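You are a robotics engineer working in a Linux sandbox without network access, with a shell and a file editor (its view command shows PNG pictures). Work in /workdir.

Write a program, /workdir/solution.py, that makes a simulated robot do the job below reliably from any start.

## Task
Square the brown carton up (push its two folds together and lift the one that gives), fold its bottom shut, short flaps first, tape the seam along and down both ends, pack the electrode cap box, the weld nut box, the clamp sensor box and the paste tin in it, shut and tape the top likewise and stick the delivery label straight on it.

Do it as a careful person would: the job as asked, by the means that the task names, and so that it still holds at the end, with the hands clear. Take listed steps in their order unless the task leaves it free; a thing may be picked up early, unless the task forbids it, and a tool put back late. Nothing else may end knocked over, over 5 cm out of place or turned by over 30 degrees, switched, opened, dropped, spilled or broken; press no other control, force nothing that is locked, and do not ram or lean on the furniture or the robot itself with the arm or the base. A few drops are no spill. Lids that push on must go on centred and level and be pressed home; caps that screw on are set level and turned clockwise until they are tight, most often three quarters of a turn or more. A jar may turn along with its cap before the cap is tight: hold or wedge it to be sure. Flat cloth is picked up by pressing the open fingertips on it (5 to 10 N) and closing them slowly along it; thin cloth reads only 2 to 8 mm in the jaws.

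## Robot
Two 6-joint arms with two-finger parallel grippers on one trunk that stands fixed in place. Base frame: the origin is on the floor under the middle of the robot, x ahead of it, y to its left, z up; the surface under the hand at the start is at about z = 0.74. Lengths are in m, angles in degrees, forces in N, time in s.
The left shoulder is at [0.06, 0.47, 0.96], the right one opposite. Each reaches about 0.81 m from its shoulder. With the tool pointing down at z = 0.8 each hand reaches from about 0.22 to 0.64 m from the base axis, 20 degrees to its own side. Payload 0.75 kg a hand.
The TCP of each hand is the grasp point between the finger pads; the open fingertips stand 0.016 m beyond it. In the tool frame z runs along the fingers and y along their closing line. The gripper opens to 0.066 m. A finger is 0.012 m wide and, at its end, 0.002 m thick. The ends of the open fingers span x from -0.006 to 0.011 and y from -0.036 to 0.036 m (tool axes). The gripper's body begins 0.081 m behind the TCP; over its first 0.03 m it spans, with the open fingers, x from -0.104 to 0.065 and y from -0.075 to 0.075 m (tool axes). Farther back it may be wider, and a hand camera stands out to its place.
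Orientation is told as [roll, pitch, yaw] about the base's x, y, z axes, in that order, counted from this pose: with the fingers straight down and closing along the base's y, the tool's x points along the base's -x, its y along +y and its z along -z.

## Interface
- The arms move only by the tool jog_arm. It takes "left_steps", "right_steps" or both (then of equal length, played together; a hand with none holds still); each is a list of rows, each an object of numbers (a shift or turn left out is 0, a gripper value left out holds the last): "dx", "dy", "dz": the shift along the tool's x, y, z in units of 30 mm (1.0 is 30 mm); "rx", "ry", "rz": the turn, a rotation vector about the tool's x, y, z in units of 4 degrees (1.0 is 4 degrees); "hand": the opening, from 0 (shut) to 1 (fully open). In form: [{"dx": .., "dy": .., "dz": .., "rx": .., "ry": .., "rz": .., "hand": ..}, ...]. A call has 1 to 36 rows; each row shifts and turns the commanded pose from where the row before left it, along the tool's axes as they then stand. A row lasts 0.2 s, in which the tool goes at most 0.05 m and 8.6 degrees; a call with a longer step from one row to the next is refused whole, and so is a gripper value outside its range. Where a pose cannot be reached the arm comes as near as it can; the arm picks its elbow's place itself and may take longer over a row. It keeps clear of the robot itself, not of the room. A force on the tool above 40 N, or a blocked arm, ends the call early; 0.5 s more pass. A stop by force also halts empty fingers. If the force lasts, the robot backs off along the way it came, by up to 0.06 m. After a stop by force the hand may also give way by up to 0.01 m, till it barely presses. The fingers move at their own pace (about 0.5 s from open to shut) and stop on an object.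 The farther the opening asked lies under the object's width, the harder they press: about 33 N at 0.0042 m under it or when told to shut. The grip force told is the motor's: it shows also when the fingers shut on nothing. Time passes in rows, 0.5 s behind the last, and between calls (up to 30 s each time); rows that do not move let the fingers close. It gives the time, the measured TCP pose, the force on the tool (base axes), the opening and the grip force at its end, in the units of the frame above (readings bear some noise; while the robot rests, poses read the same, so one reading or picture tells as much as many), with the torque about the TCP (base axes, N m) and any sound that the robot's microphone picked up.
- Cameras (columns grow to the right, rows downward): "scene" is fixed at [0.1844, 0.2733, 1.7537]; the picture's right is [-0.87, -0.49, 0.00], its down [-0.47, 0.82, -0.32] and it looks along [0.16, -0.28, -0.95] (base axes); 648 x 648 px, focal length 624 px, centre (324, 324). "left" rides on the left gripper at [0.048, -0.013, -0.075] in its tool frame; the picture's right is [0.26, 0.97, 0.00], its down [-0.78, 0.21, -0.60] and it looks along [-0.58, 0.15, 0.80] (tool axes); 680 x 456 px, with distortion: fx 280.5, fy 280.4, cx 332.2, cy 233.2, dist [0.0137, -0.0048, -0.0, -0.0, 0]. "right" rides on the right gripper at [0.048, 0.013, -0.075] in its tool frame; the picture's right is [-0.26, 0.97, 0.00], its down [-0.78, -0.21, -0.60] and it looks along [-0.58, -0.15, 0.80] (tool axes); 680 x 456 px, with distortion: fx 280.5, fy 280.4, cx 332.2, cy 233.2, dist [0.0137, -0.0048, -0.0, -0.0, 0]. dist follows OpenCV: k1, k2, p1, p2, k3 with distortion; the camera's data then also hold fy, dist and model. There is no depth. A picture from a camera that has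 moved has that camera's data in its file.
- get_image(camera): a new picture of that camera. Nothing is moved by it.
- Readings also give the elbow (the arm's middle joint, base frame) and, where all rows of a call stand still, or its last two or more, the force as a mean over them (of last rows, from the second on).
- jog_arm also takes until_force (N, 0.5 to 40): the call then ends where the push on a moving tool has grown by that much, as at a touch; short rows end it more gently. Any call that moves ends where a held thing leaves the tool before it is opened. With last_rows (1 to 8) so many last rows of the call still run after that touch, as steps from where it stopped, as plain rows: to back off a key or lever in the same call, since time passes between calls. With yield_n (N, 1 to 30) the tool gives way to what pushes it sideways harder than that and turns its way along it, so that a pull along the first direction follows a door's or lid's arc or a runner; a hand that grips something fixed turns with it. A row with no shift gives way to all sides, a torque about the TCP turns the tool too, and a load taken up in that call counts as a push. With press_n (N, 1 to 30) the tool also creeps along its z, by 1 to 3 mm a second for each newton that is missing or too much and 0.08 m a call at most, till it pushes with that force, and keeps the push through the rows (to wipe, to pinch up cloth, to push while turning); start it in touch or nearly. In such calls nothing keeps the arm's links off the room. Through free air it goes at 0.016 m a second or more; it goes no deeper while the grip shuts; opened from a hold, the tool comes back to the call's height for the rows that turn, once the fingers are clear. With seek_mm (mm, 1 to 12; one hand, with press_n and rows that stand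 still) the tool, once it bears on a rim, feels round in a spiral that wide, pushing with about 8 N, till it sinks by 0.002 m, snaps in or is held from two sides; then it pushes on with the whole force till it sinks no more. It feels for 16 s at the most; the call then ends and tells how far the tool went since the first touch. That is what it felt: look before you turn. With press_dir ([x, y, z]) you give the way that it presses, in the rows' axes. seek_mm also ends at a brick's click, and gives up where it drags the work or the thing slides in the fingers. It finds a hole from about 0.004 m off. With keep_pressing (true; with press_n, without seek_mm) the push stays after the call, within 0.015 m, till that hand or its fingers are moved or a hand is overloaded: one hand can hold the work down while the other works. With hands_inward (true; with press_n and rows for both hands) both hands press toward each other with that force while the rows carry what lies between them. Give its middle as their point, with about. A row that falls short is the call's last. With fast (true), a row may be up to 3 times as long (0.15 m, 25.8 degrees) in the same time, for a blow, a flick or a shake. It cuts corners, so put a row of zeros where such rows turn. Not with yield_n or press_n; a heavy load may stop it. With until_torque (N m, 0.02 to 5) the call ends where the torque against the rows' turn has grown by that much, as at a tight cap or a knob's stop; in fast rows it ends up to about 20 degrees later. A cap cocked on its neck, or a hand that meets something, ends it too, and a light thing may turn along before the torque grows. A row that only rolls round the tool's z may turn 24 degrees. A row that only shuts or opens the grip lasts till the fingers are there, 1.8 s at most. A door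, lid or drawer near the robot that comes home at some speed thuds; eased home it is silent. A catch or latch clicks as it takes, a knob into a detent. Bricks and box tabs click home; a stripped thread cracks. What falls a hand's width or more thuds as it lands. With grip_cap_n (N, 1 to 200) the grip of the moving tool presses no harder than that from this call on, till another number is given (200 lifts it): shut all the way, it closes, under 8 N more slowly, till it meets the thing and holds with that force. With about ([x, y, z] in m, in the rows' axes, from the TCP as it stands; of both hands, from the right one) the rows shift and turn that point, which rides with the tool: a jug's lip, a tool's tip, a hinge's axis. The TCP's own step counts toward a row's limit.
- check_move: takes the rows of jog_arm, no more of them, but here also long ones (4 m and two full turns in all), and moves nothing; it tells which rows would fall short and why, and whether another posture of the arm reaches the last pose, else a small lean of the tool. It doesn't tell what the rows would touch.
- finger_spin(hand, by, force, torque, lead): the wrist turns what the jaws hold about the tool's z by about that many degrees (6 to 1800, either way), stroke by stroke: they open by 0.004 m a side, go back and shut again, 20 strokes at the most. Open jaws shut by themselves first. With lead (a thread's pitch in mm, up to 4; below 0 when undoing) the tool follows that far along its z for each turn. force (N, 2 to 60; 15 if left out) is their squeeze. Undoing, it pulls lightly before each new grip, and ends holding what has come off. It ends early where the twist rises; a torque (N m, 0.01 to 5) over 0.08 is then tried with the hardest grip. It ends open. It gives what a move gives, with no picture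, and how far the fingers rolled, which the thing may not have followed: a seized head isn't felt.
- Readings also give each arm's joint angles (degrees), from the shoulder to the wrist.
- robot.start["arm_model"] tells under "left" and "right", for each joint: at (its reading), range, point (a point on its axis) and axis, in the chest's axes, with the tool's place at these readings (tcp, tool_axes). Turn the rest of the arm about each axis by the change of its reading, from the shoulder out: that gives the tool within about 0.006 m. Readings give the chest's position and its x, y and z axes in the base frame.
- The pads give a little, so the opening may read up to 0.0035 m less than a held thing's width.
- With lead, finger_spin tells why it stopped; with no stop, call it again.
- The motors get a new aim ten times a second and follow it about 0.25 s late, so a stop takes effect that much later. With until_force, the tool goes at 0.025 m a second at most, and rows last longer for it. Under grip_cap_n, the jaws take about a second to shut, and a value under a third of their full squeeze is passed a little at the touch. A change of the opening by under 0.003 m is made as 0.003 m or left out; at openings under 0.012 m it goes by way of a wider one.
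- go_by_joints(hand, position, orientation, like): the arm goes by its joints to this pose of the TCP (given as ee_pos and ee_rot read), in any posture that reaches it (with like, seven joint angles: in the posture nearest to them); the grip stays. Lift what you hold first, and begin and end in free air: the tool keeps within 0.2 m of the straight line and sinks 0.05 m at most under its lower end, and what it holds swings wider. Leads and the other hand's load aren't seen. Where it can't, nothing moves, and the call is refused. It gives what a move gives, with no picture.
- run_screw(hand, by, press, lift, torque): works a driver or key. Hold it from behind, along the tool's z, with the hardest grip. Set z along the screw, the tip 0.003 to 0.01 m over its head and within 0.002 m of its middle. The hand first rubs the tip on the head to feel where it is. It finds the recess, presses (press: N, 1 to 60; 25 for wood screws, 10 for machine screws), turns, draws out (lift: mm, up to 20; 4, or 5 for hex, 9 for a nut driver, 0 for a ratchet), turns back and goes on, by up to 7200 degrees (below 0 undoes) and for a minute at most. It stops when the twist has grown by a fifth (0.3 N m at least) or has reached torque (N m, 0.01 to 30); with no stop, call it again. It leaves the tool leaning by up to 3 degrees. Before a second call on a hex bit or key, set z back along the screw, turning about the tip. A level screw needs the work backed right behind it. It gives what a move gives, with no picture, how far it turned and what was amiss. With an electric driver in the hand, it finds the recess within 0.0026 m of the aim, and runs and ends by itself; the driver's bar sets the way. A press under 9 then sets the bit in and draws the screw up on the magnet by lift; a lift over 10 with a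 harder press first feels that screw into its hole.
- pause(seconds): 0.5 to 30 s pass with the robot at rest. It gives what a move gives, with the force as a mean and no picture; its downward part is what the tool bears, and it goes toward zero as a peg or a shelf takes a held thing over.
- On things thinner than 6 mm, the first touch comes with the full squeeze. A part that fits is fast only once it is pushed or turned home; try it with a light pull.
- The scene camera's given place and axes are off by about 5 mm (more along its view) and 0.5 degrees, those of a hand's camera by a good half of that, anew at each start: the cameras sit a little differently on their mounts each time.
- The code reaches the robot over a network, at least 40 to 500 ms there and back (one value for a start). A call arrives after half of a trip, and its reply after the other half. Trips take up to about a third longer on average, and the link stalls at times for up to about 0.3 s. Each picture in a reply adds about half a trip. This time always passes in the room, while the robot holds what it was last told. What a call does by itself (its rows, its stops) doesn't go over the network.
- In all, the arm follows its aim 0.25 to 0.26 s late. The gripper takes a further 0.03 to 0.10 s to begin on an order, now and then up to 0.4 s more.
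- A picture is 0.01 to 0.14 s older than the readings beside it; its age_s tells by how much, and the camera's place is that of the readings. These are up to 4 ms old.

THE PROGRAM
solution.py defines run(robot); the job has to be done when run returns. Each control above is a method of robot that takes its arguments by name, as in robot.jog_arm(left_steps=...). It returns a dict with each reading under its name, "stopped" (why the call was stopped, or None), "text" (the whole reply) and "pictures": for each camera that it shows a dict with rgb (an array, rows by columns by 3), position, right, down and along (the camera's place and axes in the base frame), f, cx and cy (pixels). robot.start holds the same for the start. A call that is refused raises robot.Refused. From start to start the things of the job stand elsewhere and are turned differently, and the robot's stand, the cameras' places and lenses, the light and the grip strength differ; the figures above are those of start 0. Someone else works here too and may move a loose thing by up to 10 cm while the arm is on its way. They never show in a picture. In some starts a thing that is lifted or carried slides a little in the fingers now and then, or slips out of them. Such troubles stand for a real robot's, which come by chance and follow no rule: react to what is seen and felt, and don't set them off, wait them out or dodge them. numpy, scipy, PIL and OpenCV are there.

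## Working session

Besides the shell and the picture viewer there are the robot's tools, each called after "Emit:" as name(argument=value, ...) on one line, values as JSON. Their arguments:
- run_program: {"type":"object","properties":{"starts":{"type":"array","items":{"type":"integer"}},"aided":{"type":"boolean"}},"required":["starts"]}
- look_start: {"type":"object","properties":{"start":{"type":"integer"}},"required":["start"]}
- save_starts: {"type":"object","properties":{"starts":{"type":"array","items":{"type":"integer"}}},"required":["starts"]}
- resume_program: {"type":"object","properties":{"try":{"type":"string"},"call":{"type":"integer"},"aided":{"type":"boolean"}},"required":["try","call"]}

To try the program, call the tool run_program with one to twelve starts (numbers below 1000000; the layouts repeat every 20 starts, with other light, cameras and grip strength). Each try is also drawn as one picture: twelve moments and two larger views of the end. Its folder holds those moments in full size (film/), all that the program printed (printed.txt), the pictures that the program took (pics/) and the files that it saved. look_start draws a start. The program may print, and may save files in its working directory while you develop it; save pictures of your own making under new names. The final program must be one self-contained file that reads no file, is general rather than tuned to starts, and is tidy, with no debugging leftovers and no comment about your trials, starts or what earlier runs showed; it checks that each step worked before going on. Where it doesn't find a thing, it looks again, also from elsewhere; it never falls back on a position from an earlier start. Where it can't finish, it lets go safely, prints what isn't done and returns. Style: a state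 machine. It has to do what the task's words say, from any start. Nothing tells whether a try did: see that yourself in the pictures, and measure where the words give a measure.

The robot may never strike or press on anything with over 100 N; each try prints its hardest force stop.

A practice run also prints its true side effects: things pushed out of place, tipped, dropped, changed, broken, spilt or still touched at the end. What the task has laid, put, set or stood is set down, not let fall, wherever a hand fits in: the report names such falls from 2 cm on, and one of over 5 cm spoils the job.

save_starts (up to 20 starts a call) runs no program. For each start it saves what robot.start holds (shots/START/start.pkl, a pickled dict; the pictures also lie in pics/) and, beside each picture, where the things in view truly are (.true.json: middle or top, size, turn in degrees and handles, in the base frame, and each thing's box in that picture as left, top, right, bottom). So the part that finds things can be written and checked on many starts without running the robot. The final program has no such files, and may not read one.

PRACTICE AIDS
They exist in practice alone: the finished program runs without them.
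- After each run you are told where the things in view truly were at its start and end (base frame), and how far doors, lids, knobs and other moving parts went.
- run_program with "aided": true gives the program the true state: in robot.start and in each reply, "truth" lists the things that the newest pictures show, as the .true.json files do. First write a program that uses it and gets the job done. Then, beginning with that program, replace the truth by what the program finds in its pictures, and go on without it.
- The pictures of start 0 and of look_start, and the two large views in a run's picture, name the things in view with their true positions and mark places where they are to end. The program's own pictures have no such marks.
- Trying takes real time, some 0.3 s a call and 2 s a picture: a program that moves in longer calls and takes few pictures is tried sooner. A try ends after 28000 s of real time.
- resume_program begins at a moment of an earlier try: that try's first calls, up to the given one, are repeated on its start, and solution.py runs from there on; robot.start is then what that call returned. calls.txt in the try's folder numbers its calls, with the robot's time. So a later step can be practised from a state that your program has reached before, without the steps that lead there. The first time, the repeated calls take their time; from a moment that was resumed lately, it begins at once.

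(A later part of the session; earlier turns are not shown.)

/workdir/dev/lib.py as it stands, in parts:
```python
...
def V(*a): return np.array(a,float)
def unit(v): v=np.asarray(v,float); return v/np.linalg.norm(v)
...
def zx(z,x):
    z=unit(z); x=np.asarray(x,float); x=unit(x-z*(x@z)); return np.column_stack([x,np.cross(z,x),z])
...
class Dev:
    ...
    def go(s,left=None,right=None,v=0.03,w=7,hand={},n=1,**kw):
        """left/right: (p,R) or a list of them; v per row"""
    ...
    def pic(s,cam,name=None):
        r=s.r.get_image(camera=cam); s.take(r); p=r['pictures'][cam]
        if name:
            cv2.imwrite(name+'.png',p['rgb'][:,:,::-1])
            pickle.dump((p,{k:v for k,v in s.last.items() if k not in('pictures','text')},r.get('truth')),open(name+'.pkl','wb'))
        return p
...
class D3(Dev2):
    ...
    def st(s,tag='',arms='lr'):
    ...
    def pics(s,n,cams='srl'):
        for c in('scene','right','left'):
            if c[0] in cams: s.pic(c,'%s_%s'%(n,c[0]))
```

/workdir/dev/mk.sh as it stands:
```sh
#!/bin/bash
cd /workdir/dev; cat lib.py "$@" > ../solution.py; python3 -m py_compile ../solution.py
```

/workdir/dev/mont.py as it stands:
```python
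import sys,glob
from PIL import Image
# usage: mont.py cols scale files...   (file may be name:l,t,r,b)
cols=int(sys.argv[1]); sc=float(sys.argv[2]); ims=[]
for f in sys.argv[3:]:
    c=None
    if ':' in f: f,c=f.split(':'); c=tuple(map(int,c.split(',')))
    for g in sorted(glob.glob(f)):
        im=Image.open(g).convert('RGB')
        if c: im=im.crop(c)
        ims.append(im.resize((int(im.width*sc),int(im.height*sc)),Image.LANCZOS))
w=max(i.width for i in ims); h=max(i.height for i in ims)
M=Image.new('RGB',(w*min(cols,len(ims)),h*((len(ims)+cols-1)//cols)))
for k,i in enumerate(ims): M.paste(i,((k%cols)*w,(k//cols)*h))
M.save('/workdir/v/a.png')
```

```bash
cd /workdir/dev; cat >> lib.py <<'EOF'
def side(s,t):
    """tool tilted t degrees from straight down towards s*y, camera outside"""
    t=np.radians(t); return zx(V(0,s*np.sin(t),-np.cos(t)),V(0,-s*np.cos(t),-np.sin(t)))
def pt(p,R,off):
    return (np.array(p,float)-R@np.array(off,float),R)
EOF
cat > e5.py <<'EOF'
def run(robot):
    d=D3(robot,7)
    x=0.33; yl=-0.045; yr=yl-0.41; IN=(-0.006,0,0.016)
    RL,RR=side(-1,25),side(1,8)
    h={'left':0.75,'right':0.75}
    d.go(right=pt((x,yr-0.014,0.88),RR,IN),left=pt((x,yl+0.012,0.88),RL,IN),hand=h)
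    d.pic('scene')
    zl=0.74+0.012*np.sin(np.radians(25)); zr=0.7415
    d.go(right=pt((x,yr-0.014,0.77),RR,IN),left=pt((x,yl+0.012,0.77),RL,IN),v=0.02)
    d.go(right=pt((x,yr-0.014,zr-.002),RR,IN),left=pt((x,yl+0.012,zl-.002),RL,IN),v=0.02); d.st()
    for k in (0,15,25,32):
        r=d.go(right=pt((x,yr-0.002+k/1000,zr+k/6000),RR,IN),left=pt((x,yl+0.002-k/2500,zl),RL,IN),v=0.003); d.st(k)
    d.pics('a')
    yB=yl-0.24+0.004
    def R_(a,dl):
        c=V(x,yB-0.17*np.cos(np.radians(a)),0.7435+0.17*np.sin(np.radians(a)))
        u=unit(V(x,yB+0.24,0.7435)-c)
        return pt(c+V(0,-0.004,-0.010)+u*dl/1000,side(1,8),IN)
    for a,dl,l in ((8,28,-10),(12,22,-7),(16,16,-4),(22,11,-1),(30,8,1),(45,6,2),(60,5,2)):
        d.go(right=R_(a,dl),left=pt((x,yl+l/1000,zl+max(0,a-40)/5000),side(-1,25+max(0,a-40)/2),IN),v=0.008); d.st(a)
    d.pics('b')
EOF
./mk.sh e5.py
```

```text
(no output)
```

Emit:
run_program(starts=[7], aided=true)

```text
start 7: the program ran to its end; ended at 28 s after 21 calls; force stops 0; side effects: spares right is still touched; spares left is still touched; spares sensor is still touched; picture: runs/015_start7/film.png
truly, at the start (base frame, m): brown carton middle [0.335, -0.165, 0.742], turned -90.0 degrees; electrode cap box middle [0.25, 0.025, 0.754], turned -2.0 degrees; brown carton inside top [0.29, -0.165, 0.828], turned -90.0 degrees; weld nut box middle [0.396, 0.162, 0.759], turned -178.0 degrees; clamp sensor box middle [0.402, 0.024, 0.757], turned 55.0 degrees; paste tin middle [0.276, 0.214, 0.758], turned 58.0 degrees; delivery label middle [0.5, 0.075, 0.815], turned -90.0 degrees; brown carton back top flap middle [0.429, -0.335, 0.752], turned to 0.0 degrees (shut 90.0, open 0.0); brown carton back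 wall middle [0.335, -0.335, 0.752], turned to 178.0 degrees (shut 90.0, open 0.0); leaflet middle [0.669, -0.27, 0.873], turned -90.0 degrees; brown carton front top flap middle [0.429, -0.165, 0.742], turned to 0.0 degrees (shut 90.0, open 0.0); brown carton left top flap middle [0.425, -0.13, 0.749], turned to 0.0 degrees (shut 90.0, open 0.0); brown carton left wall middle [0.335, -0.13, 0.749], turned to 2.0 degrees (shut 90.0, open 0.0); brown carton back bottom flap middle [0.241, -0.335, 0.752], turned to 0.0 degrees (shut 90.0, open 0.0); red tape gun middle [0.374, -0.566, 0.769], turned 10.0 degrees; brown carton front bottom flap middle [0.241, -0.165, 0.742], turned to 0.0 degrees (shut 90.0, open 0.0)
truly, at the end (base frame, m): brown carton middle [0.345, -0.141, 0.78], turned -91.0 degrees; electrode cap box middle [0.25, 0.025, 0.754], turned -2.0 degrees; brown carton inside top [0.301, -0.112, 0.862], turned -91.0 degrees; weld nut box middle [0.396, 0.162, 0.759], turned -178.0 degrees; clamp sensor box middle [0.415, 0.042, 0.757], turned 58.0 degrees; paste tin middle [0.276, 0.214, 0.758], turned 58.0 degrees; delivery label middle [0.5, 0.075, 0.815], turned -90.0 degrees; brown carton left wall middle [0.346, -0.106, 0.775], turned to 2.0 degrees (shut 90.0, open 0.0); brown carton right wall middle [0.34, -0.334, 0.85], turned to 2.0 degrees (shut 90.0, open 0.0); brown carton left bottom flap middle [0.256, -0.103, 0.775], turned to 0.0 degrees (shut 90.0, open 0.0); brown carton left top flap middle [0.436, -0.108, 0.776], turned to 0.0 degrees (shut 90.0, open 0.0); brown carton back wall middle [0.341, -0.298, 0.845], turned to 178.0 degrees (shut 90.0, open 0.0); brown carton right top flap middle [0.43, -0.336, 0.85], turned to -0.0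 degrees (shut 90.0, open 0.0); brown carton right bottom flap middle [0.25, -0.332, 0.85], turned to -0.0 degrees (shut 90.0, open 0.0); brown carton front bottom flap middle [0.251, -0.139, 0.78], turned to 0.1 degrees (shut 90.0, open 0.0); brown carton front top flap middle [0.439, -0.143, 0.781], turned to 0.0 degrees (shut 90.0, open 0.0)
truly, parts that move: brown carton back top flap turns from 90 (shut) to 0 (open) degrees: 0 at the start, 0 to 0 on the way, 0 at the end; brown carton back wall turns from 90 (shut) to 0 (open) degrees: 178 at the start, 178 to 178 on the way, 178 at the end; brown carton front top flap turns from 90 (shut) to 0 (open) degrees: 0 at the start, 0 to 0 on the way, 0 at the end; brown carton left top flap turns from 90 (shut) to 0 (open) degrees: 0 at the start, 0 to 0 on the way, 0 at the end; brown carton left wall turns from 90 (shut) to 0 (open) degrees: 2 at the start, 2 to 2 on the way, 2 at the end; brown carton back bottom flap turns from 90 (shut) to 0 (open) degrees: 0 at the start, 0 to 0 on the way, 0 at the end; brown carton front bottom flap turns from 90 (shut) to 0 (open) degrees: 0 at the start, 0 to 0.1 on the way, 0.1 at the end; brown carton left bottom flap turns from 90 (shut) to 0 (open) degrees: 0 at the start, 0 to 0 on the way, 0 at the end
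 t7 L[327,-29,767] F[-6,7,10] R[336,-474,759] F[0,1,8] C[0.335,-0.165,0.742] -90.0 0  Lw:2
0 t9 L[327,-34,763] F[-7,11,6] R[335,-464,758] F[5,-1,0] C[0.335,-0.165,0.742] -90.0 0  Lw:2
15 t11 L[329,-36,761] F[-9,16,8] R[334,-455,758] F[5,-6,-5] C[0.335,-0.161,0.742] -90.0 0  Lw:2
25 t13 L[332,-36,761] F[-12,23,12] R[335,-455,759] F[9,-14,-7] C[0.337,-0.161,0.742] -90.0 0  Lw:2
32 t14 L[337,-35,761] F[-11,26,15] R[336,-454,760] F[8,-19,-8] C[0.341,-0.159,0.742] -91.0 0  Lw:2
8 t17 L[338,-35,761] F[-8,20,14] R[336,-453,768] F[7,-17,-8] C[0.341,-0.159,0.745] -91.0 1  Lw:2
12 t18 L[338,-35,761] F[1,6,13] R[335,-452,780] F[4,-14,-8] C[0.341,-0.159,0.748] -91.0 3  Lw:2
16 t19 L[338,-34,761] F[5,-2,9] R[334,-451,791] F[1,-9,-8] C[0.341,-0.159,0.751] -91.0 5  Lw:2
22 t21 L[338,-33,761] F[5,-6,7] R[330,-449,808] F[-1,-9,-8] C[0.34,-0.159,0.756] -92.0 7  Lw:2
30 t22 L[338,-32,761] F[7,-5,6] R[329,-445,829] F[0,-10,-7] C[0.34,-0.158,0.762] -92.0 10  Lw:2
45 t24 L[339,-28,761] F[4,1,9] R[332,-432,864] F[-1,-18,-4] C[0.341,-0.151,0.772] -92.0 15  Lw:2
60 t26 L[342,-22,762] F[3,8,12] R[337,-416,891] F[-1,-29,2] C[0.344,-0.142,0.781] -91.0 19  Lw:2
```

```bash
cd /workdir/runs/015_start7; python3 ../../dev/mont.py 3 0.7 'a_r.png' 'a_l.png' 'a_s.png:0,150,648,606' 'b_r.png' 'b_l.png' 'b_s.png:0,150,648,606'
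```

```text
(no output)
```

View /workdir/v/a.png

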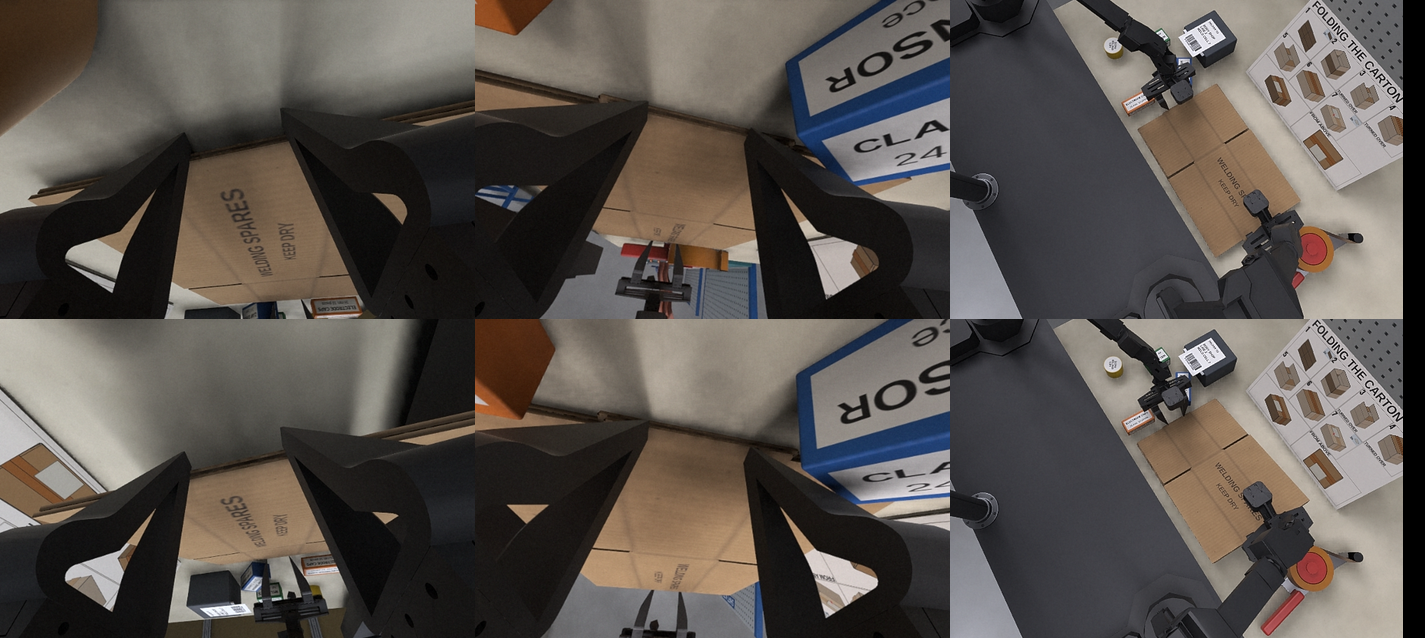

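```bash
cd /workdir; ls; ls dev runs; cat dev/lib.py
```

```text
__pycache__
dev
pics
runs
shots
solution.py
start0
v
dev:
e1.py
e2.py
e2b.py
e3.py
e4.py
e5.py
fit.py
fit2.py
lib.py
mk.sh
mont.py
ov.py
sfm.py

runs:
002_start7
003_start7
004_start7
005_start4
006_start5
006_start7
007_start7
008_start7
009_start7
010_start7
011_start7
012_start7
013_start7
014_start7
015_start7
import numpy as np, time, pickle, os, json, cv2
from scipy.spatial.transform import Rotation as Rot
np.set_printoptions(precision=4,suppress=True,linewidth=200)
R0=np.diag([-1.,1,-1])
X,Y,Z=np.eye(3)
def V(*a): return np.array(a,float)
def unit(v): v=np.asarray(v,float); return v/np.linalg.norm(v)
def rpy(*r):
    if len(r)==1: r=r[0]
    return Rot.from_euler('xyz',r,degrees=True).as_matrix()@R0
def torpy(R): return Rot.from_matrix(R@R0).as_euler('xyz',degrees=True)
def rot(ax,deg): return Rot.from_rotvec(unit(ax)*np.radians(deg)).as_matrix()
def logR(R): return Rot.from_matrix(R).as_rotvec()
def expR(v): return Rot.from_rotvec(v).as_matrix()
def zx(z,x):
    z=unit(z); x=np.asarray(x,float); x=unit(x-z*(x@z)); return np.column_stack([x,np.cross(z,x),z])
def zy(z,y):
    z=unit(z); y=np.asarray(y,float); y=unit(y-z*(y@z)); return np.column_stack([np.cross(y,z),y,z])
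SG={'left':-1.,'right':1.}
LIM=np.array([[-175,175],[-104,70],[2,178],[-175,175],[-105,126],[-175,175]],float)
def fk(side,q):
    s=SG[side]; sh=V(0.06,-0.47*s,0.96)
    A=rot(Z,s*q[0])@rot(Y,q[1]); el=sh+A@V(0.06,0,0.3)
    B=A@rot(Y,q[2]); w=el+B@V(0,0,0.3)
    R=B@rot(Z,s*q[3])@rot(Y,q[4])@rot(Z,s*q[5])
    return w+0.2*R[:,2],R,el,w
def ik(side,p,R):
    s=SG[side]; sh=V(0.06,-0.47*s,0.96); w=p-0.2*R[:,2]-sh
    q1=np.degrees(np.arctan2(w[1],w[0])); r=np.hypot(w[0],w[1]); d=np.hypot(r,w[2]); a=np.hypot(.06,.3); b=.3
    if d>a+b: return []
    e=np.degrees(np.arccos(np.clip((d*d-a*a-b*b)/(2*a*b),-1,1)))
    up=np.degrees(np.arctan2(r,w[2])-np.arctan2(b*np.sin(np.radians(e)),a+b*np.cos(np.radians(e))))
    q2=up-11.31; q3=e+11.31
    M=(rot(Z,q1)@rot(Y,q2+q3)).T@R
    q5=np.degrees(np.arccos(np.clip(M[2,2],-1,1))); q4=np.degrees(np.arctan2(M[1,2],M[0,2])); q6=np.degrees(np.arctan2(M[2,1],-M[2,0]))
    wr=lambda x:(x+180)%360-180
    out=[]
    for q in (V(s*q1,q2,q3,s*q4,q5,s*q6),V(s*q1,q2,q3,s*wr(q4+180),-q5,s*wr(q6+180))):
        if (q>=LIM[:,0]).all() and (q<=LIM[:,1]).all(): out.append(q)
    return out
class Dev:
    def __init__(s,robot):
        s.r=robot; s.last=robot.start; s.cmd={}; s.truth={}; s.log=[]; s.n=0
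        s.take(robot.start)
        for a in SG: s.sync(a)
    def take(s,r):
        if 'left_ee_pos' in r: s.last=r
        if 'truth' in r:
            s.truth={t['name'].replace('brown carton ',''):t for t in r['truth']}
    def pose(s,a): return np.array(s.last[a+'_ee_pos']),rpy(s.last[a+'_ee_rot'])
    def q(s,a): return np.delete(np.array(s.last[a+'_joint angles']),2)
    def F(s,a): return np.array(s.last[a+'_wrist_force'])
    def sync(s,a): s.cmd[a]=s.pose(a)
    def rows(s,a,poses,hand=None):
        p,R=s.cmd[a]; out=[]
        for p1,R1 in poses:
            d=R.T@(p1-p)/0.03; r=np.degrees(logR(R.T@R1))/4
            o=dict(zip(('dx','dy','dz','rx','ry','rz'),map(float,(*d,*r))))
            if hand is not None: o['hand']=float(hand)
            out.append(o); p,R=p1,R1
        return out
    def play(s,paths,hand={},**kw):
        n=len(next(iter(paths.values())))
        for i in range(0,n,36):
            args={a+'_steps':s.rows(a,P[i:i+36],hand.get(a)) for a,P in paths.items()}
            r=s.r.jog_arm(**args,**kw); s.take(r); s.n+=1
            for a,P in paths.items(): s.cmd[a]=P[i:i+36][-1]
            if r['stopped']:
                print('STOPPED',r['stopped'])
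                for a in paths: s.sync(a)
                return r
        return r
    def go(s,left=None,right=None,v=0.03,w=7,hand={},n=1,**kw):
        """left/right: (p,R) or a list of them; v per row"""
        W={a:(t if isinstance(t,list) else [t]) for a,t in (('left',left),('right',right)) if t is not None}
        cur={a:s.cmd[a] for a in W}; paths={a:[] for a in W}
        for k in range(max(map(len,W.values()))):
            T={}
            for a in W:
                p,R=W[a][min(k,len(W[a])-1)]
                T[a]=(cur[a][0] if p is None else np.array(p,float),cur[a][1] if R is None else R)
            m=max(n,max(int(np.ceil(max(np.linalg.norm(T[a][0]-cur[a][0])/v,np.degrees(np.linalg.norm(logR(cur[a][1].T@T[a][1])))/w)-1e-6)) for a in W))
            for a in W:
                rv=logR(cur[a][1].T@T[a][1])
                paths[a]+=[(cur[a][0]+(T[a][0]-cur[a][0])*j/m,cur[a][1]@expR(rv*j/m)) for j in range(1,m+1)]
            cur=T
        return s.play(paths,hand,**kw)
    def grip(s,a,h,**kw):
        r=s.r.jog_arm(**{a+'_steps':[{'hand':float(h)}]},**kw); s.take(r); s.n+=1; return r
    def pic(s,cam,name=None):
        r=s.r.get_image(camera=cam); s.take(r); p=r['pictures'][cam]
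        if name:
            cv2.imwrite(name+'.png',p['rgb'][:,:,::-1])
            pickle.dump((p,{k:v for k,v in s.last.items() if k not in('pictures','text')},r.get('truth')),open(name+'.pkl','wb'))
        return p
    def show(s,tag='',arms=('left','right'),keys=()):
        t='%s t=%.0f'%(tag,s.last['time'])
        for a in arms:
            p,R=s.pose(a)
            t+=' | %s p=%s e=%s r=%s F=%s w=%.4f'%(a[0],np.round(p,3),np.round((p-s.cmd[a][0])*1000).astype(int),np.round(s.last[a+'_ee_rot']).astype(int),np.round(s.F(a)).astype(int),s.last[a+'_width'])
        for k in keys:
            if k in s.truth:
                u=s.truth[k]; t+=' | %s %s'%(k,u['now'] if 'now' in u else (u['centre'],u.get('yaw'),u.get('tilt')))
        if s.last.get('sound') or 'sound' in s.last.get('text',''): t+=' SOUND '+str([l for l in s.last['text'].split('\n') if 'sound' in l])
        print(t)
    def angles(s):
        print('  ',' '.join('%s:%.0f'%(''.join(w[0] if i!=1 else w[0].upper() for i,w in enumerate(k.replace('back','kack').split())),u['now']) for k,u in sorted(s.truth.items()) if 'now' in u))
def tip(p,R): return (np.array(p,float)-0.016*R[:,2],R)
def proj(c,P):
    P=np.atleast_2d(P)-np.array(c['position']); z=P@np.array(c['along']); x=P@np.array(c['right'])/z; y=P@np.array(c['down'])/z
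    k=c.get('dist',[0,0]); r2=np.minimum(x*x+y*y,3); g=1+k[0]*r2+k[1]*r2*r2
    return np.column_stack([c['f']*x*g+c['cx'],c.get('fy',c['f'])*y*g+c['cy']])
def camlook(a,campos,target,down):
    s=SG[a]
    al=V(-0.58,-0.15*s,0.80); dn=V(-0.78,-0.21*s,-0.60); C=zy(al,dn)
    W=zy(np.array(target)-campos,down); R=W@C.T
    return np.array(campos)-R@V(0.048,0.013*s,-0.075),R
def ikn(a,p,R,q0):
    S=ik(a,np.array(p,float),R)
    return min(S,key=lambda q:np.abs(q-q0).sum()) if S else None
def jpath(a,q0,q1,v=0.04,w=7.5):
    for n in range(1,200):
        P=[fk(a,q0+(q1-q0)*k/n)[:2] for k in range(n+1)]
        if all(np.linalg.norm(A[0]-B[0])<v and np.degrees(np.linalg.norm(logR(A[1].T@B[1])))<w for A,B in zip(P,P[1:])) and np.abs(q1-q0).max()/n<12: return P[1:]
def goq(d,hand={},**T):
    paths={}
    for a,t in T.items():
        q0=ikn(a,*d.cmd[a],d.q(a))
        if q0 is None: q0=d.q(a)
        q1=ikn(a,*t,q0) if len(t)==2 else np.array(t,float)
        paths[a]=jpath(a,q0,q1)
    n=max(map(len,paths.values()))
    return d.play({a:P+[P[-1]]*(n-len(P)) for a,P in paths.items()},hand)
OFF={7:{'left':V(-0.3,0.1,0.1,0.7,0.7,-0.2),'right':V(-0.9,-0.1,0.2,2.9,0.4,-3.6)},5:{'left':V(-1.3,-0.7,0,5.1,0.1,-1.3),'right':V(-0.5,-0.4,0.1,0.4,1.5,-1.8)}}
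class Dev2(Dev):
    """poses are true poses"""
    def __init__(s,robot,start):
        s.off=OFF[start]; s.qc={}; s.raw={}; Dev.__init__(s,robot)
    def pose(s,a):
        q=s.q(a); p0,Ra=fk(a,q)[:2]; p1,Rb=fk(a,q+s.off[a])[:2]; p,R=Dev.pose(s,a)
        return p+p1-p0,Rb@Ra.T@R
    def q(s,a): return Dev.q(s,a)
    def sync(s,a): s.cmd[a]=s.pose(a); s.raw[a]=Dev.pose(s,a); s.qc[a]=s.q(a)+s.off[a]
    def rows(s,a,poses,hand=None):
        p,R=s.raw[a]; out=[]
        for pt,Rt in poses:
            q=ikn(a,pt,Rt,s.qc[a])
            if q is None: print('NOIK',a,pt,torpy(Rt)); p1,R1=pt,Rt
            else:
                if np.abs(q-s.qc[a]).max()>40: print('JUMP',a,s.qc[a].round(),q.round())
                s.qc[a]=q; p1,R1=fk(a,q-s.off[a])[:2]
            d=R.T@(p1-p)/0.03; r=np.degrees(logR(R.T@R1))/4
            o=dict(zip(('dx','dy','dz','rx','ry','rz'),map(float,(*d,*r))))
            if hand is not None: o['hand']=float(hand)
            out.append(o); p,R=p1,R1
        s.raw[a]=(p,R)
        return out
    def save(s,name):
        pickle.dump((s.cmd,s.raw,s.qc),open('/workdir/dev/st_%s.pkl'%name if os.access('/workdir/dev',os.W_OK) else name+'.pkl','wb'))
import copy,glob
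class D3(Dev2):
    def __init__(s,robot,start,frm=None):
        s.hist=[]; Dev2.__init__(s,robot,start)
        if frm:
            H=pickle.load(open(glob.glob('/workdir/runs/%03d_start%d/cmdlog.pkl'%(frm,start))[0],'rb'))
            s.hist=[h for h in H if h[0]<=robot.start['time']+1e-6]; _,s.cmd,s.raw,s.qc=copy.deepcopy(s.hist[-1])
    def play(s,*a,**k):
        r=Dev2.play(s,*a,**k); s.hist.append(copy.deepcopy((r['time'],s.cmd,s.raw,s.qc))); pickle.dump(s.hist,open('cmdlog.pkl','wb')); return r
    def st(s,tag='',arms='lr'):
        c=s.truth.get('brown carton',{}); t='%s t%.0f'%(tag,s.last['time'])
        for a in SG:
            if a[0] in arms: t+=' %s%s F%s'%(a[0].upper(),(s.pose(a)[0]*1000).round().astype(int).tolist(),s.F(a).round().astype(int).tolist())
        t+=' C%s %s %s '%(c.get('centre'),c.get('yaw'),c.get('tilt'))
        for k,u in sorted(s.truth.items()):
            if 'now' in u and (abs(u['now'])>0.6) and k not in('back wall',) and not(k=='right wall' and 'left wall' in s.truth): w=k.split(); t+=' %s%s:%.0f'%({'back':'K'}.get(w[0],w[0][0].upper()),w[1][0],u['now'])
        snd=[l for l in s.last.get('text','').split('\n') if 'sound' in l or 'heard' in l]
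        print(t.replace(', ',','),*snd)
    def pics(s,n,cams='srl'):
        for c in('scene','right','left'):
            if c[0] in cams: s.pic(c,'%s_%s'%(n,c[0]))
def side(s,t):
    """tool tilted t degrees from straight down towards s*y, camera outside"""
    t=np.radians(t); return zx(V(0,s*np.sin(t),-np.cos(t)),V(0,-s*np.cos(t),-np.sin(t)))
def pt(p,R,off):
    return (np.array(p,float)-R@np.array(off,float),R)
```

View /workdir/start0/pics/000_scene.png

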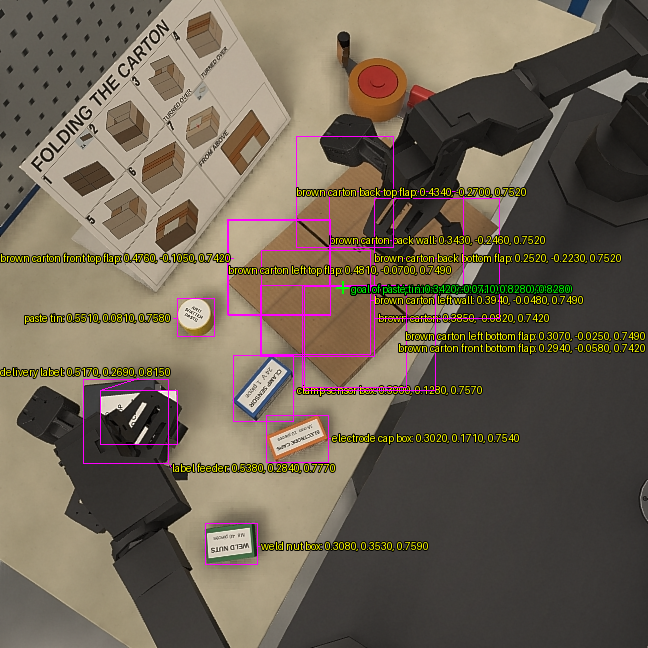

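```bash
cd /workdir; ls runs/002_start7 runs/003_start7 runs/004_start7 runs/005_start4 runs/013_start7 v | head -150; python3 -c "
import json
t=json.load(open('start0/pics/000_scene.true.json')) if __import__('os').path.exists('start0/pics/000_scene.true.json') else None
print(t)
"; ls shots/7 pics | head -20; cat dev/e3.py
```

```text
runs/002_start7:
calls.txt
film
film.png
pics
printed.txt
solution.py

runs/003_start7:
a0.pkl
a0.png
a1.pkl
a1.png
a2.pkl
a2.png
a3.pkl
a3.png
a4.pkl
a4.png
a5.pkl
a5.png
calls.txt
film
film.png
l0.pkl
l0.png
l1.pkl
l1.png
l2.pkl
l2.png
pics
printed.txt
solution.py

runs/004_start7:
calls.txt
film
film.png
l0.pkl
l0.png
l1.pkl
l1.png
l2.pkl
l2.png
l3.pkl
l3.png
pics
printed.txt
r0.pkl
r0.png
r1.pkl
r1.png
r2.pkl
r2.png
r3.pkl
r3.png
s0.pkl
s0.png
s2.pkl
s2.png
s3.pkl
s3.png
solution.py

runs/005_start4:
calls.txt
film
film.png
g0.pkl
g0.png
g1.pkl
g1.png
g2.pkl
g2.png
g3.pkl
g3.png
g4.pkl
g4.png
pics
printed.txt
solution.py

runs/013_start7:
b_l.pkl
b_l.png
b_r.pkl
b_r.png
b_s.pkl
b_s.png
calls.txt
cmdlog.pkl
film
film.png
pics
printed.txt
solution.py

v:
a.png
m0.png
m1.png
None
pics:

shots/7:
pics
start.pkl
def run(robot):
    d=Dev(robot)
    L=camlook("left",V(0.36,0.17,1.05),V(0.36,-0.12,0.96),-Z)
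    print(ik('left',*L))
    d.go(right=(V(0.36,-0.12,0.98),rpy(0,0,0)),left=L)
    for i,(yaw,h) in enumerate(((0,1),(90,1),(90,0),(-90,0),(0,0))):
        d.go(right=(None,rpy(0,0,yaw)),hand={'right':h},n=4);d.show()
        d.pic('left','g%d'%i)
```

```bash
cd /workdir; python3 dev/mont.py 3 0.75 runs/003_start7/a[0-5].png; cat shots/7/pics/*scene*.true.json | python3 -c "
import json,sys
t=json.load(sys.stdin)
for u in (t if isinstance(t,list) else t.get('things',t)): print(u)
"
```

```text
{'name': 'brown carton', 'centre': [0.335, -0.165, 0.742], 'size': [0.24, 0.101, 0.004], 'yaw': -90.0, 'tilt': 0, 'foot_top_z': [0.74, 0.743]}
{'name': 'electrode cap box', 'centre': [0.25, 0.025, 0.754], 'size': [0.088, 0.04, 0.028], 'yaw': -2.0, 'tilt': 0, 'foot_top_z': [0.74, 0.768], 'box': [245, 276, 293, 317]}
{'name': 'brown carton inside', 'top': [0.29, -0.165, 0.828], 'size': [0.228, 0.158], 'yaw': -90.0}
{'name': 'weld nut box', 'centre': [0.396, 0.162, 0.759], 'size': [0.07, 0.048, 0.038], 'yaw': -178.0, 'tilt': 0, 'foot_top_z': [0.74, 0.778], 'box': [275, 190, 315, 231]}
{'name': 'clamp sensor box', 'centre': [0.402, 0.024, 0.757], 'size': [0.095, 0.045, 0.034], 'yaw': 55.0, 'tilt': 0, 'foot_top_z': [0.74, 0.774], 'box': [321, 235, 345, 284]}
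{'name': 'paste tin', 'centre': [0.276, 0.214, 0.758], 'size': [0.056, 0.056, 0.037], 'yaw': 58.0, 'tilt': 0, 'foot_top_z': [0.74, 0.777], 'box': [220, 203, 248, 235]}
{'name': 'delivery label', 'centre': [0.5, 0.075, 0.815], 'size': [0.076, 0.114, 0.0], 'yaw': -90.0, 'tilt': 0, 'foot_top_z': [0.814, 0.816], 'box': [327, 177, 395, 232]}
{'name': 'brown carton back top flap', 'centre': [0.429, -0.335, 0.752], 'handles': [[0.464, -0.335, 0.752]], 'moves': 'turns', 'axis': [0.0, 1.0, 0.0], 'pivot': [0.386, -0.335, 0.752], 'now': 0.0, 'shut_open': [90.0, 0.0], 'box': [394, 337, 502, 464]}
{'name': 'brown carton back wall', 'centre': [0.335, -0.335, 0.752], 'moves': 'turns', 'axis': [-1.0, 0.0, 0.0], 'pivot': [0.335, -0.455, 0.75], 'now': 178.0, 'shut_open': [90.0, 0.0], 'box': [348, 358, 467, 471]}
{'name': 'leaflet', 'centre': [0.669, -0.27, 0.873], 'size': [0.42, 0.193, 0.265], 'yaw': -90.0, 'tilt': 0, 'foot_top_z': [0.74, 1.005], 'box': [423, 142, 648, 423]}
{'name': 'brown carton front top flap', 'centre': [0.429, -0.165, 0.742], 'handles': [[0.464, -0.165, 0.742]], 'moves': 'turns', 'axis': [0.0, -1.0, 0.0], 'pivot': [0.386, -0.165, 0.742], 'now': 0.0, 'shut_open': [90.0, 0.0], 'box': [379, 273, 427, 360]}
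{'name': 'brown carton left top flap', 'centre': [0.425, -0.13, 0.749], 'handles': [[0.46, -0.13, 0.749]], 'moves': 'turns', 'axis': [0.0, 1.0, -0.03], 'pivot': [0.382, -0.13, 0.749], 'now': 0.0, 'shut_open': [90.0, 0.0], 'box': [344, 273, 425, 358]}
{'name': 'brown carton left wall', 'centre': [0.335, -0.13, 0.749], 'moves': 'turns', 'axis': [-1.0, 0.0, 0.0], 'pivot': [0.335, -0.215, 0.75], 'now': 2.0, 'shut_open': [90.0, 0.0], 'box': [304, 292, 390, 385]}
{'name': 'brown carton back bottom flap', 'centre': [0.241, -0.335, 0.752], 'handles': [[0.206, -0.374, 0.752]], 'moves': 'turns', 'axis': [0.0, -1.0, 0.0], 'pivot': [0.284, -0.335, 0.752], 'now': 0.0, 'shut_open': [90.0, 0.0], 'box': [312, 388, 414, 503]}
{'name': 'red tape gun', 'centre': [0.374, -0.566, 0.769], 'size': [0.307, 0.125, 0.058], 'yaw': 10.0, 'tilt': 0, 'foot_top_z': [0.74, 0.798], 'handles': [[0.285, -0.599, 0.769]], 'box': [445, 473, 591, 604]}
{'name': 'brown carton front bottom flap', 'centre': [0.241, -0.165, 0.742], 'handles': [[0.206, -0.126, 0.742]], 'moves': 'turns', 'axis': [0.0, 1.0, 0.0], 'pivot': [0.284, -0.165, 0.742], 'now': 0.0, 'shut_open': [90.0, 0.0], 'box': [267, 340, 349, 441]}
```

View /workdir/v/a.png

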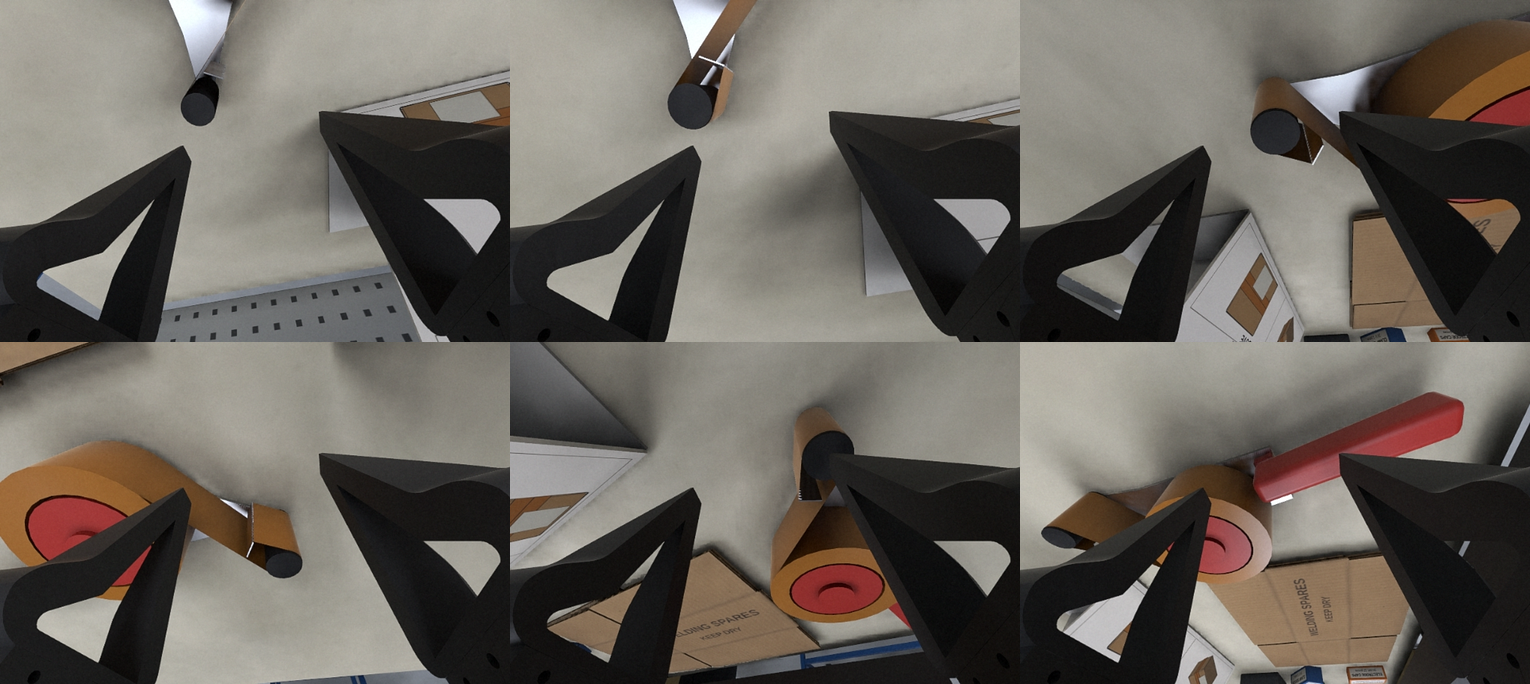

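```bash
cd /workdir; python3 dev/mont.py 2 1.1 runs/003_start7/l[0-2].png runs/013_start7/b_s.png
```

```text
(no output)
```

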